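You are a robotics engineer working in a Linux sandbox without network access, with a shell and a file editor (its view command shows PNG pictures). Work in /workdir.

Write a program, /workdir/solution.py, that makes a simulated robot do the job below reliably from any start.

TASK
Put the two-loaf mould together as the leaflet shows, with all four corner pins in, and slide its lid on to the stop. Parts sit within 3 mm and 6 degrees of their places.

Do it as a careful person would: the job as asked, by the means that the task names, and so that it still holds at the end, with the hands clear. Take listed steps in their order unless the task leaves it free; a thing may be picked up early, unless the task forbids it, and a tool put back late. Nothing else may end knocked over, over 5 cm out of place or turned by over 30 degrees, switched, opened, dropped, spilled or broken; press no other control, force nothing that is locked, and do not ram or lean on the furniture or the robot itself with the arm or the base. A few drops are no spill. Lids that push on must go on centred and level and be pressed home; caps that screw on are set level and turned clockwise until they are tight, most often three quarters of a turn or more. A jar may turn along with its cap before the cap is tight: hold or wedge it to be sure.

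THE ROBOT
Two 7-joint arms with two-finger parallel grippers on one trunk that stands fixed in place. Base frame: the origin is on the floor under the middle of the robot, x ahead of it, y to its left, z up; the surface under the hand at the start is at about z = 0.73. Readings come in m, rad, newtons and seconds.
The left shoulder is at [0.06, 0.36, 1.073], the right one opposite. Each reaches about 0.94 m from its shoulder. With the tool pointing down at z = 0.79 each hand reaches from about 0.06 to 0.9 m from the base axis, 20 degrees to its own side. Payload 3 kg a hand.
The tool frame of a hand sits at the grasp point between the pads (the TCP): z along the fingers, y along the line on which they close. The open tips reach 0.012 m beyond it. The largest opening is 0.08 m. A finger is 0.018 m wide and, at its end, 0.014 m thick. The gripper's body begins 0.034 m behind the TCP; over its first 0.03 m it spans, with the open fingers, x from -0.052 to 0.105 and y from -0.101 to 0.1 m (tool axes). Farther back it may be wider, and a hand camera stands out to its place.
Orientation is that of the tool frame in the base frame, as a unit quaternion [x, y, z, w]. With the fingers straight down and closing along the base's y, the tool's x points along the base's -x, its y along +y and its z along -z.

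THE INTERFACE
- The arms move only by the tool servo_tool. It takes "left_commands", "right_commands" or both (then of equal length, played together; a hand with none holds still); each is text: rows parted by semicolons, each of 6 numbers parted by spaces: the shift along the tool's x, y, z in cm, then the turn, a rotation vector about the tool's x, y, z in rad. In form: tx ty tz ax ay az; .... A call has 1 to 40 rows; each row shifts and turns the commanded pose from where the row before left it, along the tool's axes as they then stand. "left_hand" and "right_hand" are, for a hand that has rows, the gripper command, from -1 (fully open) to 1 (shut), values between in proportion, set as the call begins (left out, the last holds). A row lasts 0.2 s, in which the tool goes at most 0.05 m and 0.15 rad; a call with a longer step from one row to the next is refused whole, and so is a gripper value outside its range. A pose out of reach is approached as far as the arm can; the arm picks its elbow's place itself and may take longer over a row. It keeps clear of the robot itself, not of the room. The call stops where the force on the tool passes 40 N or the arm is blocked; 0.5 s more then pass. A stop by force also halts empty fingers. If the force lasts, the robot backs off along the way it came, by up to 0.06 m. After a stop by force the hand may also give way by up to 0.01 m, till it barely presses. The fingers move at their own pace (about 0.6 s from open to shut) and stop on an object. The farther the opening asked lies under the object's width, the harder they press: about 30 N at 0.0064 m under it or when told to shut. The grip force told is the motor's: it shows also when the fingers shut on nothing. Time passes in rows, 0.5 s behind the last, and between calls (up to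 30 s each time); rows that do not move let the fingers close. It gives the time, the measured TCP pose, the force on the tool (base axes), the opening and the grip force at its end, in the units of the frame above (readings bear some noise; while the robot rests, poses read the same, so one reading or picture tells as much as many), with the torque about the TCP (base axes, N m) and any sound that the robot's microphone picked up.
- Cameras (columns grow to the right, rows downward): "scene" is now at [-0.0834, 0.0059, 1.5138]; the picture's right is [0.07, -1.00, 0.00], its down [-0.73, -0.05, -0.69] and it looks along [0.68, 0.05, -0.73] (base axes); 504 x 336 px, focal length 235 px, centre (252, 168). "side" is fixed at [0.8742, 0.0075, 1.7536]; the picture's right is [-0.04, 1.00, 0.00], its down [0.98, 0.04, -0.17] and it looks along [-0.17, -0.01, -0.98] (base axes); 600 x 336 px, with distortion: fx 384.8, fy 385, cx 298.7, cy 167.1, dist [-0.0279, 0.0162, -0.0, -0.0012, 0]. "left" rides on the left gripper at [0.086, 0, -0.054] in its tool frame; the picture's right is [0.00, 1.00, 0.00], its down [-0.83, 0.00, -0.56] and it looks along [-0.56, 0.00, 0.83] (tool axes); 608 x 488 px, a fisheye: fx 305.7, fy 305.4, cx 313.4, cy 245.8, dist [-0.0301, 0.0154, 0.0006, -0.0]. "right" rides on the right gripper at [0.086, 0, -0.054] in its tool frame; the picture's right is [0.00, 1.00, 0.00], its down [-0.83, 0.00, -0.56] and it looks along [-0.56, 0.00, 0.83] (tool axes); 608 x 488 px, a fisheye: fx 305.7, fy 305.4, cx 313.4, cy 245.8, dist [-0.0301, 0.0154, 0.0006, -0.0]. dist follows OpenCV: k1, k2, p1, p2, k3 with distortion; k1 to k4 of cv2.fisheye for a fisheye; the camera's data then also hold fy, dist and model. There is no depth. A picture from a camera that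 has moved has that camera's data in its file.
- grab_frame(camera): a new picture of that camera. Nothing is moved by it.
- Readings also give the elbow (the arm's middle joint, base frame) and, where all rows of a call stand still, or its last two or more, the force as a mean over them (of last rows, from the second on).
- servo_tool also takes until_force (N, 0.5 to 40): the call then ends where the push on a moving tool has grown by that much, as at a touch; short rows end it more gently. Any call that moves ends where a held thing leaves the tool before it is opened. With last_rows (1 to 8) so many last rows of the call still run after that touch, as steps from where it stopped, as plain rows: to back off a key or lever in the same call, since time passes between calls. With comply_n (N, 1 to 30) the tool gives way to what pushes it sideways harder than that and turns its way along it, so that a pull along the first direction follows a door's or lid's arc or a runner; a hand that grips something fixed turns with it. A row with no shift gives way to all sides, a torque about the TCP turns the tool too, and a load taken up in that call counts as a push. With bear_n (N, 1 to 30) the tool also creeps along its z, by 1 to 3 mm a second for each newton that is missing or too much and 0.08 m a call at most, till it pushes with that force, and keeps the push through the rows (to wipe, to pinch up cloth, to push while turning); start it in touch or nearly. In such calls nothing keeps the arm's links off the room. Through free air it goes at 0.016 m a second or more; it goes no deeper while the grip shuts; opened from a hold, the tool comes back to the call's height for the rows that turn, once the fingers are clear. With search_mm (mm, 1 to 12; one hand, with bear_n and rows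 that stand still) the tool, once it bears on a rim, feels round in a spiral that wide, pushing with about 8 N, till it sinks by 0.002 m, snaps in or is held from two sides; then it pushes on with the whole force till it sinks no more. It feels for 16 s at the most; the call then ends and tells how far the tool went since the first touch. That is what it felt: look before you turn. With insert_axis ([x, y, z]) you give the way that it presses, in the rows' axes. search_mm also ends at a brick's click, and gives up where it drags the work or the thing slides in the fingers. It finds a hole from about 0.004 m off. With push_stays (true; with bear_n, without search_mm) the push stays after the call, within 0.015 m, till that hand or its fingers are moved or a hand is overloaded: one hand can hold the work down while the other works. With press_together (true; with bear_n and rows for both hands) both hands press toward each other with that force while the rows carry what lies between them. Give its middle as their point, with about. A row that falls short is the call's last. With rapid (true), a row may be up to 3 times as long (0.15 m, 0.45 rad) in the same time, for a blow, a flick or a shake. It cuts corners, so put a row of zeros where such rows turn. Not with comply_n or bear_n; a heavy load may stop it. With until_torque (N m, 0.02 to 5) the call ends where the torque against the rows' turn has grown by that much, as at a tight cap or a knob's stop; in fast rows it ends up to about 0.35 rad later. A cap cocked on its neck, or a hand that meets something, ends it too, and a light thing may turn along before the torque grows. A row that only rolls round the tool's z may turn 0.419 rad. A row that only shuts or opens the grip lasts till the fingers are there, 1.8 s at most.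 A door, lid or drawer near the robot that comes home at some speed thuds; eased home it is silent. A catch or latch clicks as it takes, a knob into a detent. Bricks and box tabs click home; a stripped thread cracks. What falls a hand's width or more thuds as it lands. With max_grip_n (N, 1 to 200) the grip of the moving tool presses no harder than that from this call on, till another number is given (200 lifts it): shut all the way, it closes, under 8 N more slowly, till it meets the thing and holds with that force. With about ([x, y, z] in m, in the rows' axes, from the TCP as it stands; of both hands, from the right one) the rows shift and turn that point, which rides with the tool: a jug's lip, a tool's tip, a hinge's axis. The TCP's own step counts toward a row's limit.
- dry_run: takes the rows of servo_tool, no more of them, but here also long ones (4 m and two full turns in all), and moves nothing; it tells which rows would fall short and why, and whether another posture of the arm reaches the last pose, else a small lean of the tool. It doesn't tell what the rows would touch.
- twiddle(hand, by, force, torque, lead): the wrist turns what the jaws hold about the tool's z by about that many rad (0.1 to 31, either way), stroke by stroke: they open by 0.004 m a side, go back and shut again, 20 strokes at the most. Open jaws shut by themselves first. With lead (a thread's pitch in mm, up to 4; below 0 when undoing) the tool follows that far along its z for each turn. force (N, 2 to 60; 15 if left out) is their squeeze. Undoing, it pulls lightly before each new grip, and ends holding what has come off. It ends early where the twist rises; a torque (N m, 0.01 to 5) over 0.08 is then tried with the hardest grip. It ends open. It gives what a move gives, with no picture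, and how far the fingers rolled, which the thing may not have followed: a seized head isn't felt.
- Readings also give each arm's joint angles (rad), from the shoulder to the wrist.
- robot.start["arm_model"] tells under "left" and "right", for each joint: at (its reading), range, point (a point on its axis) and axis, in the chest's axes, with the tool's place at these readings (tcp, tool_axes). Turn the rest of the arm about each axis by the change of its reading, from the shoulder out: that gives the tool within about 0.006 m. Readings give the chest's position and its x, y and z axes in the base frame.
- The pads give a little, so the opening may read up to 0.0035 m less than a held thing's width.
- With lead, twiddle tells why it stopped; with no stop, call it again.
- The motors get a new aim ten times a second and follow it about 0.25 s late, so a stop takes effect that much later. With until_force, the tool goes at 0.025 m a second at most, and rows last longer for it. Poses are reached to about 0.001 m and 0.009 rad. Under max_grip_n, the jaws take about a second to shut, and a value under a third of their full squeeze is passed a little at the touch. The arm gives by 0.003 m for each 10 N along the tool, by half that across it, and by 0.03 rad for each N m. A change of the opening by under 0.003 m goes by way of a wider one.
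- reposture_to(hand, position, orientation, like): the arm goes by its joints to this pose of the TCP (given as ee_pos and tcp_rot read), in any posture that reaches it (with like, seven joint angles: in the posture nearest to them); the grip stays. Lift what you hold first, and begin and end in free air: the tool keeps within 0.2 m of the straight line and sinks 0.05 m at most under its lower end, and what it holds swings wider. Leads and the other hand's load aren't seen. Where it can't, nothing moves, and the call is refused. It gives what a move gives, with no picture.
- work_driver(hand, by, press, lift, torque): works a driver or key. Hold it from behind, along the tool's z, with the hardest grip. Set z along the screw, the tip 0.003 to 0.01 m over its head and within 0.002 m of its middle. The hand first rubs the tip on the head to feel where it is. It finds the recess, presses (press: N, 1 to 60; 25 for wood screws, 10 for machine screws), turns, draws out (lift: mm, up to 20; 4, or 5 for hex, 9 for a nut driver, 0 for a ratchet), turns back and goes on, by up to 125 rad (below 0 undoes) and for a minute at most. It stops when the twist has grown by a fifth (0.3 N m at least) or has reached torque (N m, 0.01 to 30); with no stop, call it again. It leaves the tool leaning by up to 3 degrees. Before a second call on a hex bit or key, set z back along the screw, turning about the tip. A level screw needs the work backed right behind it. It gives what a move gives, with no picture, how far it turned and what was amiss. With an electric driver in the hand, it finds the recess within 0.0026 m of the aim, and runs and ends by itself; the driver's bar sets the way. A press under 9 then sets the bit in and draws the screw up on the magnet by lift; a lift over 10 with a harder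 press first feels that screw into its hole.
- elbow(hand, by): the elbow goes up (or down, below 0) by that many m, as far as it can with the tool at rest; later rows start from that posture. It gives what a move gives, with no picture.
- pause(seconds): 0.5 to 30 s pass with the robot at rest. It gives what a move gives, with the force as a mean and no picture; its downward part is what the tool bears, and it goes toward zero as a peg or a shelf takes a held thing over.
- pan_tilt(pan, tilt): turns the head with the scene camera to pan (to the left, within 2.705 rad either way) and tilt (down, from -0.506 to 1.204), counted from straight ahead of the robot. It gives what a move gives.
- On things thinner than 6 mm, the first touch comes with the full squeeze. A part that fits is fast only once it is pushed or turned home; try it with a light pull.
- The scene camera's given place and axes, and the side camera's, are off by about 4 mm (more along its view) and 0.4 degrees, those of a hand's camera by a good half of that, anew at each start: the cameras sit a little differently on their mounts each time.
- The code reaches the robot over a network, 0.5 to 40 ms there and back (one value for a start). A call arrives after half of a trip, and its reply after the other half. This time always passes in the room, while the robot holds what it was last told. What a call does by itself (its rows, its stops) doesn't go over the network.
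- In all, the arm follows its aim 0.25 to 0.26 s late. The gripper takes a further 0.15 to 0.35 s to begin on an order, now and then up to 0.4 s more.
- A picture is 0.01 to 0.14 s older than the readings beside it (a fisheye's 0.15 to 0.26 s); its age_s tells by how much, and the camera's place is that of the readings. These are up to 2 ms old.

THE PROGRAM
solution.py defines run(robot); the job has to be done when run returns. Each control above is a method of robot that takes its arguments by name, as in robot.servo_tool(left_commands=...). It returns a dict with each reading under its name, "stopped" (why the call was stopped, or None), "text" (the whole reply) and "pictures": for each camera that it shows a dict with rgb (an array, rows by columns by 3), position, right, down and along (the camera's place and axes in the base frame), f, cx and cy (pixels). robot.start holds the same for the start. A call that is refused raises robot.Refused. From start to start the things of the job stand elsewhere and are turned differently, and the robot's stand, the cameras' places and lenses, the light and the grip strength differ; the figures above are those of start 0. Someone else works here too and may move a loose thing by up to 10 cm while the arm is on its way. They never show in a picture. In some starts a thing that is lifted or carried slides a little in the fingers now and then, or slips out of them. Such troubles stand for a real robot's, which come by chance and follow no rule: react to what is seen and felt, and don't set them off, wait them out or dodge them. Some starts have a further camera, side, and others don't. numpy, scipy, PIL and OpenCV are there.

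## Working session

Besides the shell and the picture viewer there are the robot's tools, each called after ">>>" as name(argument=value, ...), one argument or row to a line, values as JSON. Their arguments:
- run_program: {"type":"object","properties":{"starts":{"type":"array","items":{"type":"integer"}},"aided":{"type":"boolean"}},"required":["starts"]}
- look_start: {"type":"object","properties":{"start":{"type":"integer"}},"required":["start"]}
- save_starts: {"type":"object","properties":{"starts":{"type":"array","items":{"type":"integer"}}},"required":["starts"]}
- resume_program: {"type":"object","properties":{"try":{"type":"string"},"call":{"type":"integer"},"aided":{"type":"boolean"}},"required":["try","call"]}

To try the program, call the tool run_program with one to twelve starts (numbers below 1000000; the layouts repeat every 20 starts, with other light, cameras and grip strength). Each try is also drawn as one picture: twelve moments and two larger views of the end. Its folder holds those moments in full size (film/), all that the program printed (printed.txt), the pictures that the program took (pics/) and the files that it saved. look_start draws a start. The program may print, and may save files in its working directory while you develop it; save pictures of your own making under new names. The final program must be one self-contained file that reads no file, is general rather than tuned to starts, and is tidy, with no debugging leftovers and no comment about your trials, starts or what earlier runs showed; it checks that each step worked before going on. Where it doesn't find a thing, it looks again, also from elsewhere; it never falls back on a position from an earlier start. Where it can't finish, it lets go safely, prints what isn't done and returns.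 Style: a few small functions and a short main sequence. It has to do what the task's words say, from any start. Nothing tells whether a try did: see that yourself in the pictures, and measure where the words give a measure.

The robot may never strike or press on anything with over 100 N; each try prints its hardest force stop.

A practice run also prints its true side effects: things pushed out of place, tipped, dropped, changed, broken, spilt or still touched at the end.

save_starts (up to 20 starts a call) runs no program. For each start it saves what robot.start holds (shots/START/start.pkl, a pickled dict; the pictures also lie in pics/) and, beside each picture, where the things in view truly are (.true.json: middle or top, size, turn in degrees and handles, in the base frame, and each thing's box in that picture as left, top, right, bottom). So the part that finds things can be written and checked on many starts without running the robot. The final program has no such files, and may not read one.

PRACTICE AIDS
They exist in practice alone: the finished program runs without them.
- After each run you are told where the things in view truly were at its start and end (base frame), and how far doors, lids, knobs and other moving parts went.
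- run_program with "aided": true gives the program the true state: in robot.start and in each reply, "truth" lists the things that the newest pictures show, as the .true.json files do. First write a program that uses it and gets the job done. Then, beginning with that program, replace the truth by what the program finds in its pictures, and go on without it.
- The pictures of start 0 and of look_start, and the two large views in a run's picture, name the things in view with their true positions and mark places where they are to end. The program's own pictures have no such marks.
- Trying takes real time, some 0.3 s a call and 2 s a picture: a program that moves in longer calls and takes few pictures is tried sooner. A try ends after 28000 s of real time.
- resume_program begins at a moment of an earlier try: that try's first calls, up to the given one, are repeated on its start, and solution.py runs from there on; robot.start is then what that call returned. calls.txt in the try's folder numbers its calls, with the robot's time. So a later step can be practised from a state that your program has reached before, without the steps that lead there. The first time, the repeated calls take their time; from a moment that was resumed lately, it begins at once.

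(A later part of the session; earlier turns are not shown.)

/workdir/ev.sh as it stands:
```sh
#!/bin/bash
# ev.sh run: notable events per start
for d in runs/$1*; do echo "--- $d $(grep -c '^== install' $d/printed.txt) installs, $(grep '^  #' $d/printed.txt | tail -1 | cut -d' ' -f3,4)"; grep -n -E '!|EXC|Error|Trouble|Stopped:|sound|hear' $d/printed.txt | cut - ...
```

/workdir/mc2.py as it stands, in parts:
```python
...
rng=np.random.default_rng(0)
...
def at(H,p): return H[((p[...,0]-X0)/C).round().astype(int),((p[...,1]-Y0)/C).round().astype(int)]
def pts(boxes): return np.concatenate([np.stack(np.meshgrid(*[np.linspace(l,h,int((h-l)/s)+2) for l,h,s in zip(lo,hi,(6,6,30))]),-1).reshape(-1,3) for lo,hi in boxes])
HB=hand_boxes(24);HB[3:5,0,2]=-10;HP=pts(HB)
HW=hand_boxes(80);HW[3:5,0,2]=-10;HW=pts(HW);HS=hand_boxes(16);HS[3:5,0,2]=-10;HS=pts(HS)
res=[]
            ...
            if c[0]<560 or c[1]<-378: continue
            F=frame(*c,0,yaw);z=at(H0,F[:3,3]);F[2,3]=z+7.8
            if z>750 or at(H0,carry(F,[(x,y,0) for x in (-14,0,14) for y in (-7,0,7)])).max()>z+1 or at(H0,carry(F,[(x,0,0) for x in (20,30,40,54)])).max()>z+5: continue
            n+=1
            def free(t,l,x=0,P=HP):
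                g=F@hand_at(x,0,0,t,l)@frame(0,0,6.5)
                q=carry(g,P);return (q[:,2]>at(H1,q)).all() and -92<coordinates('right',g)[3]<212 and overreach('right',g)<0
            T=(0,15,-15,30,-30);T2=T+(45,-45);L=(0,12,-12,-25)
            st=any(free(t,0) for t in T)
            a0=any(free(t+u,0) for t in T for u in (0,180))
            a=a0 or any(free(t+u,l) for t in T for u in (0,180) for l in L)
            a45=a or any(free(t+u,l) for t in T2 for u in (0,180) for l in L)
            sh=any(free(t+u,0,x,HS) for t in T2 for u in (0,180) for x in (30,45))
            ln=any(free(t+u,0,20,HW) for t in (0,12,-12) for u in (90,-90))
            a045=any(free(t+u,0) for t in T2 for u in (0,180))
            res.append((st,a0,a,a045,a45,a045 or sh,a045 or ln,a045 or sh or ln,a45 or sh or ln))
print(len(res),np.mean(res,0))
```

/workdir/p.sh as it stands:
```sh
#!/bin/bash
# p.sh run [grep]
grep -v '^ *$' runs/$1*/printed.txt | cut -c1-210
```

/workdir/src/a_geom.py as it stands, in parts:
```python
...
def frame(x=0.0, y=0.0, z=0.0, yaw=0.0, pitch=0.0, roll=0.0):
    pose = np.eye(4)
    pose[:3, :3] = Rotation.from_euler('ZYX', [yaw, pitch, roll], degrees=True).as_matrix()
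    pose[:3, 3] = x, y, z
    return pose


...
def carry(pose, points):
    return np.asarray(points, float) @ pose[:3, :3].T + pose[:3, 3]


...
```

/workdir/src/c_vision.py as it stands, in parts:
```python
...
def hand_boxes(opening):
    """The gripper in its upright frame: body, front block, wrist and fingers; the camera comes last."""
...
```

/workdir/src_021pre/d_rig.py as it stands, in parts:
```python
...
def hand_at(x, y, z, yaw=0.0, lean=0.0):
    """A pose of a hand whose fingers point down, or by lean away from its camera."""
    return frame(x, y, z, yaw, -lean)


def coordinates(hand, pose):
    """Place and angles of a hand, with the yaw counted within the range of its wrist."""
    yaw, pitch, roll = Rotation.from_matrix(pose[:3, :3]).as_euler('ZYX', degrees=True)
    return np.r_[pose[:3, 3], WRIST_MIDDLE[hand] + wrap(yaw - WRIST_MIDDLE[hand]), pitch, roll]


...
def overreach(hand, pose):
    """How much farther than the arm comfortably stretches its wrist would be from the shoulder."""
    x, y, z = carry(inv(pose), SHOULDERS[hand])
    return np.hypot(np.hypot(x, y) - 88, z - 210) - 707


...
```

>>> run_program(
  starts=[4,5],
  aided=true,
)

```text
start 4: the program ran to its end; ended at 224 s after 144 calls; force stops 0; side effects: none; picture: runs/022_start4/film.png
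truly, at the start (base frame, m): black mould base middle [0.811, -0.11, 0.738], turned -88.0 degrees; black sliding lid middle [0.638, -0.082, 0.747], turned -97.0 degrees; long mould side middle [0.766, 0.205, 0.776], turned -6.0 degrees; short mould end middle [0.665, 0.144, 0.775], turned -6.0 degrees; long mould side middle [0.77, 0.248, 0.776], turned -6.0 degrees; short mould end middle [0.852, 0.126, 0.775], turned -6.0 degrees; copper divider middle [0.76, 0.143, 0.769], turned -6.0 degrees; brass corner pin middle [0.763, -0.296, 0.771], turned -87.0 degrees; brass corner pin middle [0.808, -0.294, 0.771], turned -87.0 degrees; brass corner pin middle [0.853, -0.291, 0.771], turned -87.0 degrees; brass corner pin middle [0.898, -0.289, 0.771], turned -87.0 degrees; red press bar middle [0.75, 0.338, 0.76], turned 0.0 degrees; slotted holder middle [0.764, 0.188, 0.745], turned -6.0 degrees; grey clamp plate middle [0.75, 0.406, 0.76], turned 0.0 degrees; white nozzle middle [0.657, 0.48, 0.75], turned -90.0 degrees; ribbed drying board middle [0.75, 0.44, 0.742], turned -90.0 degrees
truly, at the end (base frame, m): black mould base middle [0.811, -0.11, 0.738], turned -88.0 degrees; black sliding lid middle [0.638, -0.082, 0.747], turned -97.0 degrees; long mould side middle [0.766, 0.205, 0.776], turned -6.0 degrees; short mould end middle [0.665, 0.144, 0.775], turned -6.0 degrees; long mould side middle [0.77, 0.248, 0.776], turned -6.0 degrees; short mould end middle [0.852, 0.126, 0.775], turned -6.0 degrees; copper divider middle [0.76, 0.143, 0.769], turned -6.0 degrees; brass corner pin middle [0.809, -0.253, 0.738], turned 98.0 degrees; brass corner pin middle [0.808, -0.294, 0.771], turned -87.0 degrees; brass corner pin middle [0.853, -0.292, 0.771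], turned -87.0 degrees; brass corner pin middle [0.898, -0.289, 0.771], turned -87.0 degrees; pin holder middle [0.83, -0.293, 0.752], turned 3.0 degrees; white nozzle middle [0.657, 0.48, 0.75], turned -90.0 degrees; white nozzle middle [0.657, 0.535, 0.75], turned -90.0 degrees; grey clamp plate middle [0.75, 0.406, 0.76], turned 0.0 degrees; red press bar middle [0.75, 0.338, 0.76], turned 0.0 degrees

start 5: the program ran to its end; ended at 175 s after 103 calls; force stops 0; side effects: none; picture: runs/022_start5/film.png
truly, at the start (base frame, m): black mould base middle [0.843, -0.077, 0.738], turned -96.0 degrees; black sliding lid middle [0.669, -0.1, 0.747], turned -75.0 degrees; long mould side middle [0.741, 0.209, 0.776], turned -12.0 degrees; short mould end middle [0.635, 0.161, 0.775], turned -12.0 degrees; long mould side middle [0.751, 0.252, 0.776], turned -12.0 degrees; short mould end middle [0.818, 0.121, 0.775], turned -12.0 degrees; copper divider middle [0.728, 0.149, 0.769], turned -12.0 degrees; brass corner pin middle [0.611, -0.304, 0.771], turned -89.0 degrees; brass corner pin middle [0.656, -0.303, 0.771], turned -89.0 degrees; brass corner pin middle [0.701, -0.302, 0.771], turned -89.0 degrees; brass corner pin middle [0.746, -0.301, 0.771], turned -89.0 degrees; pin holder middle [0.679, -0.303, 0.752], turned 1.0 degrees; slotted holder middle [0.738, 0.193, 0.745], turned -12.0 degrees; red press bar middle [0.75, 0.338, 0.76], turned 0.0 degrees; grey clamp plate middle [0.75, 0.406, 0.76], turned 0.0 degrees
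truly, at the end (base frame, m): black mould base middle [0.843, -0.077, 0.738], turned -96.0 degrees; black sliding lid middle [0.669, -0.099, 0.747], turned -75.0 degrees; long mould side middle [0.741, 0.209, 0.776], turned -12.0 degrees; short mould end middle [0.635, 0.161, 0.775], turned -12.0 degrees; long mould side middle [0.751, 0.252, 0.776], turned -12.0 degrees; short mould end middle [0.818, 0.121, 0.775], turned -12.0 degrees; copper divider middle [0.728, 0.149, 0.769], turned -12.0 degrees; brass corner pin middle [0.612, -0.306, 0.771], turned 107.0 degrees; brass corner pin middle [0.656, -0.304, 0.771], turned -88.0 degrees; brass corner pin middle [0.701, -0.303, 0.771], turned -88.0 degrees; brass corner pin middle [0.746, -0.301, 0.771], turned -88.0 degrees; pin holder middle [0.679, -0.304, 0.752], turned 2.0 degrees; white nozzle middle [0.657, 0.48, 0.75], turned -90.0 degrees; white nozzle middle [0.657, 0.535, 0.75], turned -90.0 degrees; grey clamp plate middle [0.75, 0.406, 0.76], turned 0.0 degrees; red press bar middle [0.75, 0.338, 0.76], turned 0.0 degrees
```

```bash
cd /workdir && ./p.sh 022_start4 | cut -c1-170 | sed -n '/RES dropped 0/,/RES dropped 1/p'; ./ev.sh 022 30; grep RES runs/022*/printed.txt
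```

```text
RES dropped 0
== recover pin 1
  #17 t29/38 r [757.3 -247.7 858.4 -0.3 -0.1 -0.1] e[0.3 1.3 -1.6|-0.3 -0.1 -0.1] F[0.5 -0.8 0.3] T[-0.02 0.02 -0.02] w31.4 g0 
  #18 t30/39 r [757.4 -247.8 898.6 -0.3 -0.1 -0.1] e[0.4 1.2 -1.4|-0.3 -0.1 -0.1] F[-0.1 -1.1 -1.1] T[0.03 -0.01 -0.01] w31.4 g0 
  #19 t31/40 r [763.6 -296.5 910.6 3.4 -0.1 -0.1] e[0.3 -0.2 0.6|0.2 -0.1 -0.1] F[0.1 -0.1 -0.1] T[-0.03 -0.01 0.01] w31.4 g0 
  #20 t34/42 r [763.1 -296.7 851.3 3.4 -0.1 -0.1] e[-0.2 -0.4 -0.7|0.2 -0.1 -0.1] F[-0.6 1.0 -0.3] T[-0.01 0.00 -0.01] w31.4 g0 
  shot 2 right #22
      TRUE brass corner pin [ 735. -253.  738.] yaw -76.0 tilt 90
    refine pin holder 0.72 [-0.52 -0.17  0.    0.    0.   -0.02] -> [ 830.21 -292.7     3.18]
    refine pin 1 0.03 [ 0.16 -0.01  0.07  0.    0.01 -0.  ] -> 
    refine pin 1 0.05 [ 0.17 -0.07 -0.02  0.01 -0.02  0.  ] -> 
    refine pin 1 0.02 [-0.76 -0.01 -0.22 -0.   -0.02  0.  ] -> 
    refine pin 1 0.02 [ 0.38  0.06  0.15 -0.01  0.03 -0.  ] -> 
    refine pin 1 0.02 [ 0.14 -0.01  0.06  0.    0.01 -0.  ] -> 
    refine pin 1 0.03 [ 0.53  0.08  0.21 -0.02  0.04 -0.  ] -> 
    refine pin 1 0.01 [-0.   -0.01 -0.    0.   -0.    0.  ] -> 
   sight pin 1 !NO
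  #23 t38/47 r [691.0 -296.8 979.9 0.1 0.2 0.0] e[-1.8 -0.3 -0.1|0.1 0.2 0.0] F[-1.0 -0.3 0.5] T[0.00 -0.01 0.00] w31.4 g0 
  shot 3 right #25
    refine pin holder 0.75 [-0.36 -0.07  0.    0.    0.   -0.07] -> [ 829.86 -292.79    3.12]
    refine pin 1 0.00 [0. 0. 0. 0. 0. 0.] -> 
    refine pin 1 0.04 [ 0.51 -0.    0.14  0.    0.01  0.  ] -> 
    refine pin 1 0.04 [-0.33  0.05 -0.09 -0.   -0.01 -0.  ] -> 
    refine pin 1 0.00 [0. 0. 0. 0. 0. 0.] -> 
    refine pin 1 0.00 [ 0.  0.  0. -0.  0.  0.] -> 
    refine pin 1 0.00 [ 0.  0.  0. -0.  0.  0.] -> 
    refine pin 1 0.00 [ 0. -0.  0.  0.  0.  0.] -> 
   sight pin 1 !NO
  #26 t41/52 r [624.2 -224.9 979.6 0.0 -0.2 -0.1] e[1.4 1.6 -0.4|0.0 -0.2 -0.1] F[0.3 0.1 -0.2] T[0.02 0.04 -0.02] w31.4 g0 
  shot 4 right #28
    refine pin holder 0.47 [-0.02 -0.43  0.    0.    0.   -0.27] -> [ 829.87 -293.22    2.85]
    refine pin holder 0.47 [-0.09 -1.23  0.    0.    0.   -0.28] -> [ 829.84 -293.23    2.84]
    refine pin holder 0.25 [-2.41 -0.55  0.    0.    0.    0.29] -> [ 800.43 -292.47   -1.6 ]
    refine pin holder 0.03 [-0.11  1.07  0.    0.    0.   -0.51] -> [ 949.97 -317.93  -12.4 ]
    refine pin holder 0.47 [-0.79 -4.15  0.    0.    0.   -7.74] -> [ 829.85 -293.22    2.87]
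  #29 t46/59 r [623.7 -366.8 978.7 -0.2 0.0 0.3] e[0.9 -0.3 -1.3|-0.2 0.0 0.3] F[-0.2 0.4 -0.1] T[-0.02 -0.04 0.03] w31.4 g0 
  shot 5 right #31
    refine pin holder 0.44 [-0.24  0.42  0.    0.    0.   -0.03] -> [ 829.59 -292.39    3.09]
    refine pin holder 0.27 [-2.57  0.13  0.    0.    0.   -2.38] -> [ 800.29 -298.12    3.24]
    refine pin holder 0.44 [-0.36  2.57  0.    0.    0.    4.96] -> [ 829.59 -292.42    3.08]
    refine pin holder 0.24 [-4.76 -2.84  0.    0.    0.   -5.44] -> [ 798.87 -292.84    7.68]
    refine pin holder 0.27 [ 7.71 -2.4   0.    0.    0.   -1.98] -> [ 876.92 -270.54   18.64]
  #32 t50/66 r [699.6 -293.6 981.0 0.1 0.1 0.1] e[-0.4 -0.8 1.0|0.1 0.1 0.1] F[0.1 0.7 0.6] T[0.03 -0.01 0.01] w31.4 g0 
  shot 6 right #34
    refine pin 1 0.76 [-1.8  -0.09  0.    0.    0.    1.95] -> [ 716.26 -257.46   13.95]
    refine pin 1 0.76 [-1.83  0.02  0.    0.    0.   -1.04] -> [ 716.23 -257.46   13.96]
  #35 t54/70 r [717.9 -256.3 907.9 13.9 0.0 -0.1] e[1.6 1.2 -2.1|-0.1 0.0 -0.1] F[-0.4 -0.4 -0.1] T[0.03 -0.03 0.02] w23.8 g0 
  #36 t59/75 r [715.3 -258.5 804.4 13.9 0.0 -0.1] e[-1.0 -1.0 1.6|-0.1 0.0 -0.1] F[0.5 -0.1 0.0] T[0.00 -0.02 0.02] w23.8 g0 
  shot 7 right #38
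    refine pin 1 0.81 [ 2.02 -0.26  0.    0.    0.    0.68] -> [ 718.28 -257.22   14.63]
  #39 t62/80 r [716.3 -257.5 773.4 14.4 0.1 -0.1] e[-2.0 -0.3 0.6|-0.3 0.1 -0.1] F[-0.4 0.8 -0.1] T[0.00 0.04 -0.01] w23.8 g0 
  #40 t63/81 r [717.5 -257.7 773.7 14.4 0.1 -0.1] e[-0.8 -0.5 0.9|-0.3 0.1 -0.1] F[-0.1 -0.1 0.0] T[0.00 0.01 0.01] w23.8 g0 
  #41 t64/82 r [717.5 -256.7 773.7 14.9 0.1 -0.1] e[-0.8 0.5 0.9|0.3 0.1 -0.1] F[0.1 0.2 -0.8] T[0.03 0.01 -0.03] w23.8 g0 
  #42 t64/82 r [718.5 -256.7 772.7 14.9 0.1 -0.1] e[0.2 0.5 -0.1|0.3 0.1 -0.1] F[0.5 -0.2 -0.1] T[0.00 -0.01 0.02] w23.8 g0 
  #43 t66/84 r [718.7 -258.0 742.6 14.9 0.1 -0.1] e[0.4 -0.8 -0.2|0.3 0.1 -0.1] F[0.3 -0.6 -0.2] T[0.03 0.00 -0.05] w23.8 g0 
  #44 t67/86 r [718.7 -258.3 742.6 14.9 -0.1 0.5] e[0.4 -1.1 -0.2|0.3 -0.1 0.5] F[0.4 -0.5 0.2] T[0.00 0.01 0.00] w14.9 g24 
  #45 t71/91 r [717.9 -258.6 908.4 14.9 0.1 0.4] e[-0.4 -1.4 -1.6|0.3 0.1 0.4] F[0.0 -0.2 -0.2] T[-0.04 0.02 -0.01] w14.9 g23 
  #46 t76/99 r [760.3 -298.3 908.6 183.2 0.1 0.0] e[0.3 -1.7 -1.4|0.1 0.1 0.0] F[-0.4 0.2 -0.4] T[0.01 0.00 -0.01] w14.9 g23 
  #47 t79/104 r [760.2 -297.0 847.6 183.1 0.1 -0.1] e[0.2 -0.4 0.0|-0.0 0.1 -0.1] F[-1.3 -0.6 -0.2] T[0.00 -0.04 0.01] w14.9 g23 
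  #48 t80/104 r [760.1 -297.0 847.6 183.1 0.1 -0.1] e[0.1 -0.4 0.0|-0.0 0.1 -0.1] F[-0.5 0.1 -1.1] T[0.01 -0.02 0.03] w14.9 g24 
  shot 8 right #50
      TRUE brass corner pin [ 743. -298.  840.] yaw 93.0 tilt 88
    refine pin holder 0.79 [ 0.6   0.51  0.    0.    0.   -0.02] -> [ 830.43 -292.25    3.1 ]
    refine pin 1 0.80 [-0.78 -0.06 -0.06 -0.    0.01  0.08] -> 
    refine pin 1 0.80 [-1.24 -0.08 -2.73 -0.    0.02  0.08] -> 
    refine pin 1 0.77 [-0.77 -0.07 -0.24 -0.    0.01  0.09] -> 
    refine pin 1 0.70 [ 0.71 -0.03  1.13 -0.    0.01  0.09] -> 
    refine pin 1 0.40 [ 0.17  0.13  1.75  0.01 -0.   -0.05] -> 
    refine pin 1 0.28 [ 0.05  0.11  0.72  0.01 -0.01  0.15] -> 
    refine pin 1 0.19 [-0.49 -0.02 -1.06 -0.   -0.   -0.01] -> 
  HELD pin 1 [-0.78 -0.06 -0.06 -0.    0.01  0.08]
  #51 t84/113 r [759.6 -295.1 801.8 183.1 0.1 -0.1] e[-0.2 1.0 -0.9|0.1 0.1 -0.1] F[-0.9 0.0 0.3] T[-0.03 -0.02 0.00] w14.9 g23 
  #52 t85/114 r [759.5 -296.2 802.5 183.1 0.1 -0.1] e[-0.3 -0.1 -0.2|0.1 0.1 -0.1] F[0.2 -0.6 -0.2] T[0.01 0.04 0.00] w14.9 g23 
  #53 t87/117 r [760.1 -295.4 789.6 183.1 0.2 0.0] e[0.3 0.7 4.9|0.1 0.2 0.0] F[-1.3 -0.1 8.9] T[0.00 0.11 0.00] w14.9 g23 
   lead [-0.41 -0.72  1.95]
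  #54 t90/124 r [759.8 -294.5 789.7 183.1 0.1 -0.1] e[0.0 1.6 3.1|0.1 0.1 -0.1] F[-1.2 1.2 5.2] T[0.00 0.13 -0.01] w14.9 g23 
   lead [-0.15 -1.65  2.04]
  #55 t91/126 r [760.3 -294.7 789.6 183.1 0.1 -0.1] e[0.5 1.4 4.9|0.1 0.1 -0.1] F[-2.1 1.5 9.2] T[0.03 0.16 0.01] w14.9 g22 
   lead [-0.63 -1.42  1.94]
  #56 t92/129 r [761.2 -295.1 789.0 183.1 0.2 0.0] e[1.4 1.0 9.3|0.1 0.2 0.0] F[0.4 0.4 0.2] T[-0.01 0.00 0.00] w14.9 g23 stopped in row 2 (right hand): touch
   lead [-1.52 -0.96  1.35]
  #57 t93/131 r [760.6 -295.9 788.4 183.1 -0.3 -0.1] e[-0.6 -0.8 -0.6|0.0 -0.6 -0.1] F[-0.1 -0.3 0.1] T[-0.01 0.00 0.01] w24.3 g0 
  #58 t95/132 r [760.0 -296.5 848.7 183.1 -0.3 -0.1] e[-1.2 -1.4 -0.3|0.0 -0.6 -0.1] F[0.4 0.8 -0.8] T[-0.01 0.03 -0.02] w24.3 g0 
  #59 t101/136 r [698.1 -291.7 978.7 -0.5 -0.2 0.2] e[-1.9 0.6 -1.3|-0.5 -0.2 0.2] F[0.9 -0.2 -0.4] T[-0.02 -0.02 0.02] w24.3 g0 
  shot 9 right #61
      TRUE brass corner pin [ 744. -297.  783.] yaw 93.0 tilt 90
    refine pin 1 0.90 [-1.35 -0.54  0.    0.    0.    2.88] -> [ 761.35 -296.46 -177.12]
    refine pin 1 0.94 [-1.34 -0.47  0.    0.    0.   -0.07] -> [ 761.31 -296.46 -177.07]
  #62 t108/144 r [762.2 -296.8 909.6 183.5 -9.9 0.3] e[0.9 -0.3 -0.4|0.6 0.1 0.3] F[-0.1 -0.2 0.6] T[0.02 -0.04 0.00] w31.9 g0 
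  #63 t111/147 r [760.9 -296.5 849.5 182.4 -10.0 -0.1] e[-0.4 -0.0 0.9|-0.5 0.0 -0.1] F[-0.1 0.7 0.0] T[0.00 0.01 0.01] w31.9 g0 
  shot 10 right #65
    refine pin 1 0.90 [ 0.21 -0.58  0.    0.    0.    0.14] -> [ 761.07 -295.89 -176.93]
  #66 t114/153 r [760.9 -295.8 820.6 182.4 -9.9 -0.1] e[-0.2 0.1 2.0|-0.6 0.1 -0.1] F[0.5 0.9 1.6] T[0.00 0.04 0.00] w31.9 g0 
  #67 t115/154 r [760.7 -295.7 819.3 182.9 -9.9 -0.1] e[-0.4 0.2 0.7|-0.2 0.1 -0.1] F[-0.6 0.5 -1.2] T[0.00 -0.03 0.01] w31.9 g0 
  #68 t117/156 r [760.2 -295.5 789.3 182.9 -9.9 -0.1] e[-0.9 0.4 0.7|-0.2 0.1 -0.1] F[0.2 0.6 -0.4] T[0.02 -0.02 0.00] w31.9 g0 
  #69 t118/158 r [760.4 -295.9 788.9 182.9 -10.2 -0.1] e[-0.7 -0.0 0.3|-0.2 -0.2 -0.1] F[0.8 -0.4 0.0] T[0.04 -0.01 -0.02] w15.2 g23 
  #70 t121/162 r [760.1 -296.1 911.4 182.9 -10.2 -0.1] e[-1.0 -0.2 1.4|-0.2 -0.2 -0.1] F[-0.1 -0.4 -1.5] T[0.02 -0.02 0.01] w15.2 g23 
  #71 t128/173 r [760.2 -295.3 911.0 -69.7 -0.1 -0.1] e[-0.9 0.6 1.0|0.3 -0.1 -0.1] F[-0.3 0.6 -0.9] T[-0.03 0.02 0.06] w15.2 g23 
  #72 t132/179 r [762.9 -301.6 847.3 -87.9 79.9 -0.8] e[-0.5 0.6 -1.0|-1.0 0.1 -0.8] F[0.5 -0.4 0.4] T[-0.02 -0.04 0.00] w15.2 g23 
  #73 t133/180 r [764.1 -302.8 847.8 -87.3 79.8 -0.2] e[0.7 -0.6 -0.5|-0.4 -0.0 -0.2] F[0.9 -0.2 -0.5] T[-0.03 -0.04 -0.01] w15.2 g23 
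  shot 11 right #75
      TRUE brass corner pin [ 763. -296.  831.] yaw 169.0 tilt 0
    refine pin holder 0.91 [ 0.1  -0.91  0.    0.    0.   -0.14] -> [ 830.58 -293.15    2.96]
    refine pin 1 0.83 [-0.07 -0.36 -1.04  0.01 -0.04  0.01] -> 
    refine pin 1 0.74 [ 0.02 -1.99 -0.85  0.01 -0.1   0.01] -> 
    refine pin 1 0.84 [-0.04 -1.35  0.93  0.02  0.03 -0.  ] -> 
    refine pin 1 0.68 [ 0.1  -0.04  0.58  0.   -0.12  0.02] -> 
    refine pin 1 0.64 [ 0.01  0.96  0.9  -0.02  0.01 -0.  ] -> 
  HELD pin 1 [-0.67 -0.04  1.5  -0.    0.02 -0.03]
  #76 t136/186 r [763.0 -301.4 829.0 -87.6 80.0 -0.5] e[-0.5 0.2 0.6|-0.7 0.2 -0.7] F[0.6 0.4 -0.4] T[-0.02 0.02 0.03] w15.2 g23 
  #77 t137/188 r [763.5 -301.5 827.2 -87.6 80.0 -0.5] e[0.0 0.1 -1.2|-0.7 0.2 -0.7] F[-0.3 0.8 -0.4] T[-0.03 0.01 0.00] w15.2 g23 
  #78 t138/189 r [763.7 -301.8 828.2 -87.3 79.8 -0.2] e[0.2 -0.2 -0.2|-0.4 0.0 -0.3] F[-1.1 -0.5 -0.4] T[-0.01 0.00 0.01] w15.2 g23 
  #79 t141/194 r [763.7 -303.0 787.5 -86.9 79.8 0.2] e[0.2 -1.4 3.1|-0.1 0.1 -0.0] F[-1.5 -0.8 4.0] T[-0.01 0.01 -0.01] w15.2 g23 
   lead [ 0.17 -1.42  0.1 ]
  #80 t142/197 r [764.1 -303.0 787.5 -87.3 79.8 -0.2] e[0.6 -1.4 8.1|-0.4 0.0 -0.3] F[-0.2 0.2 0.3] T[0.00 0.03 0.00] w15.2 g23 stopped in row 2 (right hand): touch
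   lead [ 0.56 -1.45  0.1 ]
  #81 t143/198 r [764.1 -303.0 787.5 -87.3 79.8 -0.2] e[0.0 0.0 0.0|0.0 0.0 0.0] F[0.3 0.6 0.2] T[-0.03 0.01 0.03] w31.8 g0 
  #82 t145/200 r [763.7 -301.8 846.1 -88.0 79.8 -0.7] e[-0.4 1.2 -1.4|-0.7 0.0 -0.6] F[0.4 -0.1 0.2] T[0.01 0.00 0.02] w31.8 g0 
  #83 t148/203 r [760.9 -301.4 909.7 -57.8 53.1 -0.5] e[-2.3 -4.8 -0.3|-60.8 53.1 -0.5] F[0.0 0.7 0.2] T[0.00 0.00 0.00] w31.8 g0 
  #84 t148/203 r [758.5 -300.9 906.7 -55.1 50.5 -0.5] e[-4.7 -4.3 54.7|-58.1 50.5 -0.5] F[-0.1 -0.5 -0.2] T[-0.01 0.04 -0.04] w31.8 g0 
  shot 12 right #86
      TRUE brass corner pin [ 764. -297.  771.] yaw 169.0 tilt 0
    refine pin holder 0.89 [0.57 0.24 0.   0.   0.   0.45] -> [ 831.13 -292.89    3.41]
  #87 t151/208 r [756.7 -300.5 910.8 -52.6 48.2 -0.4] e[-7.1 -3.6 0.8|-56.0 48.2 -0.4] F[0.0 0.4 0.6] T[-0.01 0.00 0.03] w31.8 g0 
  #88 t154/211 r [764.0 -297.4 852.3 3.8 -0.2 -0.2] e[0.2 -0.5 0.3|0.4 -0.2 -0.2] F[0.1 0.4 1.3] T[-0.05 -0.01 0.00] w31.8 g0 
  shot 13 right #90
    refine pin holder 0.85 [ 0.21 -0.06  0.    0.    0.   -0.22] -> [ 831.35 -292.93    3.19]
    refine pin 1 0.82 [ 0.19 -0.58  0.31  0.05 -0.09 -0.  ] -> 
   sight pin 1 ok
RES stands 0
  #91 t156/215 r [764.0 -297.5 851.9 3.6 -0.1 -0.1] e[0.0 -0.8 -0.1|0.4 -0.1 -0.1] F[0.6 0.4 -0.9] T[-0.01 0.04 0.00] w31.8 g0 
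  shot 14 right #93
    refine pin holder 0.86 [ 0. -0.  0.  0.  0.  0.] -> [ 831.35 -292.93    3.19]
  #94 t160/220 r [764.3 -297.1 821.5 3.6 -0.1 -0.1] e[0.3 -0.4 -0.5|0.4 -0.1 -0.1] F[-0.2 0.7 -0.3] T[0.02 -0.01 -0.01] w31.8 g0 
  #95 t160/221 r [763.4 -297.0 821.3 3.2 -0.1 -0.1] e[-0.6 -0.3 -0.7|0.0 -0.1 -0.1] F[0.2 -0.3 -0.7] T[0.00 -0.04 -0.06] w31.8 g0 
  #96 t162/222 r [763.2 -297.8 791.2 3.1 -0.1 -0.1] e[-0.8 -1.1 -0.8|-0.1 -0.1 -0.1] F[0.3 -0.1 0.3] T[0.01 0.03 0.01] w31.8 g0 
  #97 t164/225 r [763.2 -297.7 791.7 3.1 -0.1 -0.1] e[-0.8 -1.0 -0.3|-0.1 -0.1 -0.1] F[0.0 0.0 -0.2] T[0.01 0.03 -0.02] w15.4 g23 
  #98 t166/230 r [762.5 -297.5 910.9 3.1 0.0 -0.1] e[-1.5 -0.8 0.9|-0.1 0.0 -0.1] F[-0.1 0.0 -0.2] T[-0.01 0.03 0.00] w15.4 g23 
  #99 t168/232 r [799.8 -244.5 910.4 0.2 0.1 -0.2] e[-0.2 -0.2 0.4|0.2 0.1 -0.2] F[0.3 0.8 -1.2] T[-0.06 0.02 -0.03] w15.4 g23 
  #100 t170/235 r [799.9 -244.4 859.0 0.2 0.0 -0.2] e[-0.1 -0.1 -1.0|0.2 0.0 -0.2] F[0.5 0.2 -0.6] T[0.01 -0.01 0.01] w15.4 g23 
  #101 t172/237 r [799.8 -244.2 858.8 -0.1 0.0 0.1] e[-0.2 0.1 -1.2|-0.1 0.0 0.1] F[-0.4 -1.1 -0.6] T[-0.02 0.04 0.00] w32.3 g0 
RES dropped 1
--- runs/022_start4 0 installs, #142 t223/305
46:   sight pin 1 !NO
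57:   sight pin 1 !NO
187:   sight pin 1 !NO
198:   sight pin 1 !NO
209:   sight pin 1 !NO
222:  !TROUBLE the pin 1 lies where the hand cannot take it
231:  !TROUBLE the pin 1 lies where the hand cannot take it
240:  !TROUBLE the pin 1 lies where the hand cannot take it
249:  !TROUBLE the pin 1 lies where the hand cannot take it
258:  !TROUBLE the pin 1 lies where the hand cannot take it
267:  !TROUBLE the pin 1 lies where the hand cannot take it
--- runs/022_start5 0 installs, #103 t175/229
47:   sight pin 1 !NO
58:   sight pin 1 !NO
69:   sight pin 1 !NO
80:   sight pin 1 !NO
86:  !TROUBLE the pin 1 lies where the hand cannot take it
95:  !TROUBLE the pin 1 lies where the hand cannot take it
191:  !TROUBLE the pin 1 did not come along
runs/022_start4/printed.txt:RES dropped 0
runs/022_start4/printed.txt:RES stands 0
runs/022_start4/printed.txt:RES dropped 1
runs/022_start4/printed.txt:RES Stopped the pin 1 lies where the hand cannot take it
runs/022_start5/printed.txt:RES dropped 0
runs/022_start5/printed.txt:RES stands 0
runs/022_start5/printed.txt:RES Stopped the pin 1 did not come along
```

```bash
cd /workdir && ./p.sh 022_start5 | cut -c1-150 | sed -n '/RES dropped 0/,$p' | grep -v 'refine pin 1 0.[0-2]' | awk 'NR>20' | head -130
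```

```text
    refine pin holder 0.60 [-0.55  0.44  0.    0.    0.    0.2 ] -> [ 678.67 -303.86    2.29]
   sight pin 1 !NO
  #32 t48/62 r [611.4 -303.3 976.5 -0.1 -0.2 -0.1] e[2.7 0.6 -3.5|-0.1 -0.2 -0.1] F[0.3 0.0 0.4] T[0.00 0.01 0.02] w32.3 g0 
  shot 6 right #34
    refine pin 1 0.75 [-0.56 -0.31  0.    0.    0.    0.46] -> [ 662.63 -228.88  162.46]
    refine pin 1 0.84 [-0.64  0.1   0.    0.    0.    0.47] -> [ 662.6  -229.26  165.47]
    refine pin 1 0.83 [-0.66  0.17  0.    0.    0.   -0.89] -> [ 662.61 -229.3   167.11]
  !TROUBLE the pin 1 lies where the hand cannot take it
== recover pin 1
  #35 t52/67 r [612.3 -302.3 976.6 -0.1 -0.2 -0.2] e[0.9 1.0 0.1|0.0 -0.0 -0.1] F[-0.1 0.4 -0.4] T[-0.02 -0.02 0.02] w32.3 g0 
  #36 t53/69 r [612.0 -305.4 1019.3 -0.1 -0.2 -0.2] e[0.6 -2.1 2.8|0.0 -0.0 -0.1] F[-0.1 0.2 -0.1] T[-0.01 0.01 0.00] w32.3 g0 
  #37 t55/71 r [608.0 -301.5 980.4 -0.1 0.2 0.3] e[-0.7 2.4 0.4|-0.1 0.2 0.3] F[-0.2 -0.1 0.8] T[-0.01 -0.03 -0.02] w32.3 g0 
  shot 7 right #39
    refine pin 1 0.90 [-0.81 -0.1   0.    0.    0.    3.14] -> [ 662.8  -229.15  165.14]
    refine pin 1 0.91 [-0.79 -0.06  0.    0.    0.    0.28] -> [ 662.78 -229.15  165.28]
    refine pin 1 0.90 [-0.77 -0.02  0.    0.    0.   -2.65] -> [ 662.76 -229.14  165.35]
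  !TROUBLE the pin 1 lies where the hand cannot take it
== recover pin 1
  #40 t58/76 r [607.9 -301.6 980.3 -0.1 0.2 0.3] e[-0.8 2.3 0.3|-0.1 0.2 0.3] F[-0.4 1.0 0.4] T[0.03 -0.01 -0.01] w32.3 g0 
  #41 t60/78 r [605.6 -301.8 1021.4 -0.1 0.2 0.3] e[-3.1 2.1 1.4|-0.1 0.2 0.3] F[-0.7 -0.1 -0.9] T[-0.02 0.02 0.02] w32.3 g0 
  #42 t62/80 r [610.2 -304.6 980.1 0.5 0.3 -0.1] e[1.5 -0.7 0.1|0.5 0.3 -0.1] F[0.0 0.9 0.0] T[-0.02 -0.02 0.02] w32.3 g0 
  shot 8 right #44
    refine pin 1 0.73 [-0.08 -0.51  0.    0.    0.    0.34] -> [ 662.24 -228.54  162.34]
    refine pin 1 0.83 [ 0.07 -0.17  0.    0.    0.    0.97] -> [ 661.97 -228.82  165.97]
    refine pin 1 0.87 [ 0.07 -0.2   0.    0.    0.   -1.4 ] -> [ 661.98 -228.79  166.6 ]
  #45 t69/88 r [618.7 -218.3 910.9 166.9 0.2 0.4] e[1.5 -0.2 0.9|0.3 0.2 0.4] F[-0.3 -1.2 -0.1] T[0.02 -0.01 0.05] w13.1 g0 
  #46 t74/92 r [616.5 -218.3 802.8 166.6 0.1 -0.1] e[-0.7 -0.2 0.0|-0.0 0.1 -0.1] F[-0.5 -1.8 0.8] T[0.01 -0.03 -0.01] w13.1 g0 
  shot 9 right #48
    refine pin 1 0.83 [ 0.29 -1.1   0.    0.    0.   -1.35] -> [ 661.95 -227.66  165.24]
  #49 t77/97 r [616.9 -216.4 771.7 165.1 -0.0 -0.1] e[-0.6 -0.5 -1.1|-0.2 -0.0 -0.1] F[0.1 -0.1 0.0] T[0.00 0.02 -0.04] w13.1 g0 
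  #50 t79/99 r [617.6 -215.0 742.8 165.1 -0.0 -0.1] e[0.1 0.9 0.0|-0.2 -0.0 -0.1] F[0.4 0.5 0.8] T[-0.01 0.01 0.03] w13.1 g0 
  #51 t80/100 r [617.6 -215.0 742.8 165.1 -0.0 -0.1] e[0.1 0.9 0.0|-0.2 -0.0 -0.1] F[-0.5 -0.5 -0.9] T[0.02 -0.01 -0.03] w4.8 g41 
  #52 t84/106 r [618.1 -214.9 908.2 165.1 -0.0 -0.1] e[0.6 1.0 -1.8|-0.2 -0.0 -0.1] F[0.7 -0.9 -0.2] T[0.03 0.02 0.02] w4.8 g41 
  #53 t86/108 r [564.5 -308.5 904.5 182.3 -0.3 -0.1] e[1.7 0.0 -5.5|-0.0 -0.3 -0.1] F[-0.2 0.9 0.0] T[-0.06 0.01 -0.02] w4.8 g41 
  #54 t88/112 r [561.0 -308.6 851.9 182.2 0.2 -0.1] e[-1.8 -0.1 4.3|-0.1 0.2 -0.1] F[-0.4 -0.7 -0.7] T[-0.02 0.06 -0.03] w4.8 g42 
  #55 t89/113 r [560.8 -308.7 851.8 182.2 0.2 -0.1] e[-2.0 -0.2 4.2|-0.1 0.2 -0.1] F[0.4 -0.2 -0.5] T[0.00 0.01 -0.01] w4.8 g41 
  shot 10 right #57
      TRUE brass corner pin [ 590. -308.  847.] yaw 92.0 tilt 90
    refine pin holder 0.87 [ 0.06  0.52  0.    0.    0.   -0.06] -> [ 678.71 -303.34    2.23]
    refine pin 1 0.74 [-0.02  0.15  0.12  0.    0.02 -0.13] -> 
    refine pin 1 0.68 [-0.82  0.1  -1.12  0.    0.   -0.1 ] -> 
    refine pin 1 0.76 [-0.63  0.11  1.48  0.    0.01 -0.1 ] -> 
    refine pin 1 0.76 [-0.4   0.15  3.88  0.    0.02 -0.15] -> 
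    refine pin 1 0.76 [-0.32  0.15  6.65  0.    0.03 -0.13] -> 
  HELD pin 1 [-0.32  0.05  0.63  0.    0.03 -0.13]
  #58 t94/121 r [561.8 -307.7 806.5 182.2 0.2 -0.1] e[-0.7 0.1 4.5|-0.2 0.3 -0.1] F[-0.7 -0.4 -1.0] T[-0.03 0.03 -0.03] w4.8 g41 
  #59 t94/122 r [561.9 -307.5 803.0 182.2 0.2 -0.1] e[-0.6 0.3 1.0|-0.2 0.3 -0.1] F[-0.7 0.1 -1.3] T[0.00 0.05 0.02] w4.8 g41 
  #60 t95/123 r [563.1 -308.3 802.3 182.7 0.1 -0.1] e[0.6 -0.5 0.3|0.4 0.1 -0.1] F[0.0 -0.8 0.0] T[0.01 0.04 0.02] w4.8 g41 
  #61 t96/124 r [562.2 -307.9 802.4 182.2 0.1 -0.1] e[-0.3 -0.1 0.4|-0.2 0.1 -0.1] F[0.3 0.1 -0.8] T[0.02 0.02 0.00] w4.8 g41 
  #62 t98/128 r [561.5 -308.4 786.1 182.2 0.3 0.0] e[-1.0 -0.6 2.1|-0.2 0.4 0.0] F[-1.2 0.1 4.4] T[-0.02 -0.13 -0.02] w4.8 g41 
   lead [ 0.98  0.69 -0.57]
  #63 t99/130 r [562.2 -308.4 780.9 182.3 0.5 -0.1] e[-0.3 -0.6 1.9|-0.1 0.5 -0.1] F[-0.2 0.4 3.8] T[-0.03 -0.13 0.01] w4.8 g40 
   lead [ 0.27  0.62 -5.67]
  #64 t101/132 r [562.1 -308.6 780.9 182.2 0.3 -0.1] e[-0.4 -0.8 1.9|-0.2 0.4 -0.1] F[-0.4 -0.5 0.4] T[0.04 0.00 0.01] w13.5 g0 
  #65 t102/134 r [560.4 -307.6 839.6 182.2 -0.1 -0.1] e[-2.1 0.2 0.6|-0.2 -0.1 -0.1] F[-0.6 0.7 -0.9] T[0.01 0.01 0.00] w13.5 g0 
  #66 t108/138 r [609.3 -302.9 977.6 0.2 0.0 -0.1] e[0.6 0.4 -2.4|0.2 0.0 -0.1] F[1.0 0.3 -0.6] T[-0.05 0.02 0.01] w13.5 g0 
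  shot 11 right #68
      TRUE brass corner pin [ 592. -307.  783.] yaw 92.0 tilt 90
    refine pin 1 0.77 [0.29 0.18 0.   0.   0.   2.4 ] -> [ 609.71 -307.18 -177.6 ]
    refine pin 1 0.77 [ 0.31  0.16  0.    0.    0.   -0.59] -> [ 609.7  -307.17 -177.59]
    refine pin 1 0.77 [ 0.31  0.14  0.    0.    0.   -3.59] -> [ 609.71 -307.17 -177.59]
  #69 t116/147 r [608.9 -307.2 910.7 182.2 -10.1 0.0] e[-0.8 -0.0 0.7|-0.2 -0.1 0.0] F[0.5 0.5 -1.0] T[0.00 -0.02 -0.01] w31.8 g0 
  #70 t119/150 r [610.6 -305.5 848.7 182.8 -9.8 -0.0] e[0.9 1.7 0.1|0.4 0.2 -0.0] F[-0.1 0.1 -0.1] T[-0.01 -0.02 0.01] w31.8 g0 
  shot 12 right #72
    refine pin 1 0.90 [ 0.85 -0.76  0.    0.    0.   -0.1 ] -> [ 608.82 -306.45 -177.7 ]
  #73 t122/155 r [611.5 -306.6 819.2 182.7 -9.9 -0.1] e[2.7 -0.2 0.6|0.4 0.1 -0.1] F[0.6 0.1 0.5] T[0.01 0.02 -0.01] w31.8 g0 
  #74 t123/157 r [608.8 -306.7 819.3 182.1 -9.9 -0.1] e[-0.0 -0.3 0.7|-0.2 0.1 -0.1] F[-0.2 -0.4 0.4] T[-0.02 0.02 0.01] w31.8 g0 
  #75 t125/159 r [608.1 -306.8 789.0 182.1 -9.9 -0.1] e[-0.7 -0.4 0.4|-0.2 0.1 -0.1] F[-0.2 -0.3 0.5] T[0.02 -0.03 0.00] w31.8 g0 
  #76 t126/160 r [608.1 -306.7 789.2 182.1 -9.9 -0.1] e[-0.7 -0.3 0.6|-0.2 0.1 -0.1] F[-0.1 0.3 0.6] T[-0.03 0.01 0.00] w14.7 g41 
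  #77 t129/164 r [606.8 -305.9 910.6 182.1 -9.9 -0.1] e[-2.0 0.5 0.6|-0.2 0.1 -0.1] F[-1.2 -0.7 -0.1] T[-0.02 -0.01 0.01] w14.7 g41 
  #78 t136/174 r [607.6 -306.3 910.3 -69.6 -0.0 0.2] e[-1.2 0.1 0.3|0.4 -0.0 0.2] F[0.0 -0.6 -1.1] T[0.01 0.00 -0.02] w14.7 g41 
  #79 t139/179 r [612.2 -311.9 910.6 -89.5 80.2 -1.2] e[0.7 0.7 0.6|-1.7 0.1 -1.2] F[0.2 1.1 -0.3] T[0.00 0.02 -0.02] w14.7 g42 
  #80 t142/183 r [611.9 -312.8 848.1 -88.8 80.1 -1.2] e[0.4 -0.2 -0.2|-1.1 0.0 -1.2] F[0.2 0.5 0.3] T[-0.03 -0.02 0.00] w14.7 g41 
  #81 t143/184 r [611.9 -312.8 848.0 -88.8 80.1 -1.2] e[0.4 -0.2 -0.3|-1.1 0.0 -1.2] F[0.7 0.0 -0.9] T[-0.01 0.00 0.02] w14.7 g41 
  shot 13 right #83
      TRUE brass corner pin [ 612. -305.  832.] yaw 107.0 tilt 1
    refine pin holder 0.90 [-0.24 -1.03  0.    0.    0.    0.13] -> [ 678.52 -304.38    2.35]
    refine pin 1 0.82 [-0.12  0.14  0.59  0.01  0.13 -0.02] -> 
    refine pin 1 0.71 [-0.13 -0.71 -1.06  0.01  0.15 -0.02] -> 
    refine pin 1 0.82 [-0.14 -0.01  0.87  0.02  0.14 -0.02] -> 
    refine pin 1 0.86 [-0.    0.91  2.4   0.    0.07 -0.01] -> 
    refine pin 1 0.74 [-0.03  2.44  1.34 -0.    0.09 -0.01] -> 
  HELD pin 1 [ 0.43  0.01 -1.   -0.    0.   -0.07]
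  #84 t146/190 r [609.6 -315.2 831.0 -86.6 80.1 1.2] e[-1.8 -0.5 1.1|0.7 -0.1 0.8] F[0.0 -0.3 -0.6] T[0.02 0.00 0.01] w14.7 g41 
  #85 t147/191 r [611.6 -315.6 829.1 -86.2 80.1 1.5] e[0.2 -0.9 -0.8|1.0 -0.0 1.1] F[-0.4 0.2 -0.2] T[-0.04 0.02 0.01] w14.7 g41 
  #86 t147/192 r [611.5 -314.4 829.7 -88.0 80.1 -0.7] e[0.1 0.3 -0.2|-0.8 0.0 -1.1] F[0.2 0.0 -1.0] T[0.00 0.03 0.03] w14.7 g41 
  #87 t151/198 r [611.6 -313.2 787.3 -87.7 80.1 -0.3] e[0.2 1.5 1.4|-0.5 -0.1 -0.7] F[-1.6 -0.9 4.1] T[-0.03 0.04 0.01] w14.7 g41 
   lead [ 0.23  1.43 -1.57]
  #88 t152/200 r [611.7 -313.3 787.3 -88.0 80.1 -0.7] e[0.3 1.4 8.0|-0.8 0.0 -1.1] F[0.0 0.4 -0.5] T[-0.01 0.03 0.01] w14.7 g41 stopped in row 4 (righ
   lead [ 0.31  1.34 -1.57]
  #89 t153/203 r [611.7 -313.4 787.3 -88.4 80.1 -1.0] e[0.3 1.3 6.4|-1.1 -0.0 -1.4] F[0.7 -0.1 1.2] T[-0.04 -0.03 0.00] w14.7 g41 stopped in row 2 (ri
   lead [ 0.3   1.23 -1.57]
  #90 t155/204 r [611.7 -313.4 787.3 -88.3 80.1 -1.0] e[0.0 0.0 0.0|0.1 -0.0 -0.1] F[0.3 -0.3 0.6] T[0.01 -0.02 0.01] w31.6 g0 
  #91 t156/206 r [612.6 -314.8 847.2 -88.4 80.1 -1.0] e[0.9 -1.4 -0.1|0.0 0.0 0.0] F[-0.4 -0.3 0.0] T[0.03 0.02 0.04] w31.6 g0 
  #92 t160/209 r [610.3 -306.8 910.5 2.3 -0.2 0.1] e[-0.8 0.3 0.5|-0.1 -0.2 0.1] F[0.1 -0.2 0.2] T[0.02 0.01 -0.01] w31.6 g0 
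  #93 t163/212 r [611.3 -305.9 850.5 2.3 -0.2 0.1] e[0.2 1.2 -1.5|-0.1 -0.2 0.1] F[0.1 -1.2 -1.3] T[-0.01 -0.02 0.01] w31.6 g0 
  shot 14 right #95
      TRUE brass corner pin [ 611. -306.  771.] yaw 108.0 tilt 0
    refine pin holder 0.91 [ 0.94  0.83  0.    0.    0.   -0.35] -> [ 679.42 -303.51    2.  ]
    refine pin 1 0.82 [-0.18  0.3  -0.    0.01 -0.1   0.  ] -> 
   sight pin 1 ok
RES stands 0
  #96 t166/217 r [611.8 -304.6 850.8 2.3 -0.2 0.1] e[-0.2 1.3 -1.2|0.3 -0.2 0.1] F[0.5 -1.0 -0.2] T[-0.02 -0.02 -0.01] w31.6 g0 
  shot 15 right #98
    refine pin holder 0.86 [-0.15 -0.18  0.    0.    0.   -0.02] -> [ 679.28 -303.7     1.98]
  #99 t169/222 r [611.5 -304.3 820.7 2.3 -0.3 0.1] e[-0.3 1.7 -1.3|0.3 -0.3 0.1] F[-0.1 1.3 0.8] T[-0.01 -0.02 0.01] w31.6 g0 
  #100 t170/222 r [612.1 -305.7 821.7 1.8 0.3 0.1] e[0.3 0.3 -0.3|-0.1 0.3 0.1] F[-0.2 -0.1 0.2] T[0.01 0.03 -0.03] w31.6 g0 
  #101 t172/224 r [612.0 -307.4 791.5 1.8 0.3 0.1] e[0.2 -1.4 -0.5|-0.1 0.3 0.1] F[-0.3 0.7 -0.4] T[-0.03 -0.01 0.04] w31.6 g0 
  #102 t173/225 r [611.9 -307.4 791.6 1.8 0.3 0.1] e[0.1 -1.4 -0.4|-0.1 0.3 0.1] F[0.3 -0.2 -0.3] T[0.00 0.00 0.01] w15.2 g41 
  #103 t175/229 r [612.4 -305.4 860.2 1.8 0.2 0.1] e[0.6 0.6 -49.8|-0.1 0.2 0.1] F[-1.4 0.1 0.7] T[0.02 0.03 -0.02] w0.0 g32 stopped in row 8 (right h
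  !TROUBLE the pin 1 did not come along
RES Stopped the pin 1 did not come along
```

```bash
cd /workdir && python3 - <<'E'
s=open('mc2.py').read()
a=s.index('HB=hand_boxes(24)');b=s.index('res=[]')
s=s[:a]+'''def hp(o):
    B=hand_boxes(o);B[3:5,0,2]=-10;return pts(B)
fam={}
for t in (0,15,30,45,60):
    for x,w in ((0,15.6),(36,5.8),(46,5.8)):
        P=hp(w+8+0.4*t);fam[f'x{x} t{t}']=[(frame(x,0,5,s*t+u),P) for s in ((1,-1) if t else (1,)) for u in (0,180)]
        if t in(0,30):
            fam[f'x{x} t{t} lean']=[(frame(x,0,6,s*t+u)@hand_at(0,0,0,0,l),P) for s in ((1,-1) if t else (1,)) for u in (0,180) for l in (-22,15)]
P=hp(79)
for t in (0,12):
  for d in (0,5):
    fam[f'len t{t} d{d}']=[(frame(20,e*d,5,s*t+u),P) for s in ((1,-1) if t else (1,)) for e in ((1,-1) if d else (1,)) for u in (90,-90)]
fam['len lean']=[(frame(20,0,6,u)@hand_at(0,0,0,0,l),P) for u in (90,-90) for l in (-22,15)]
'''+s[b:]
a=s.index('            F=frame(*c,0,yaw)')
s=s[:a]+'''            F=frame(*c,0,yaw);z=at(H0,F[:3,3]);F[2,3]=z+7.8
            def ok(F): return not(at(H0,carry(F,[(x,y,0) for x in (-14,0,14) for y in (-7,0,7)])).max()>z+1 or at(H0,carry(F,[(x,0,0) for x in (20,30,40,54)])).max()>z+5)
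            if z>750 or not ok(F): continue
            sg=rng.choice((-1,1))
            for _ in range(rng.integers(0,40)):
                if ok(F@frame(0,sg)): F=F@frame(0,sg)
            if F[0,3]<552 or F[1,3]<-384: continue
            F[2,3]=at(H0,F[:3,3])+7.8
            n+=1
            def free(g,P):
                g=F@g;q=carry(g,P);return (q[:,2]>at(H1,q)).all() and -92<coordinates('right',g)[3]<212 and overreach('right',g)<0
            res.append([any(free(*c) for c in L) for L in fam.values()])
R=np.array(res);names=list(fam);got=np.zeros(len(R),bool)
def cov(f): return round(R[:,[i for i,n in enumerate(names) if f(n)]].any(1).mean(),3)
cur=lambda n:n[0]=='x' and 'lean' not in n and 't60' not in n
print('current',cov(cur),'+len0',cov(lambda n:cur(n) or n=='len t0 d0'),'+len d5',cov(lambda n:cur(n) or n.startswith('len t0')),'+len all',cov(lambda n:cur(n) or n.startswith('len t')),'+60',cov(lambda n:'lean' not in n),'all',cov(lambda n:True))
for _ in range(9):
    i=(R|got[:,None]).mean(0).argmax();got|=R[:,i];print(names[i],round(got.mean(),3))
'''
open('mc3.py','w').write(s)
E
time timeout 400 python3 mc3.py
```

```text
current 0.66 +len0 0.686 +len d5 0.7 +len all 0.738 +60 0.776 all 0.795
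x36 t45 0.396
x0 t60 0.568
len t12 d5 0.642
x0 t15 0.705
x36 t15 0.738
x0 t30 lean 0.755
x46 t60 0.766
x46 t0 lean 0.771
x0 t0 0.774
real	0m25.238s
user	0m21.222s
sys	0m3.905s
```

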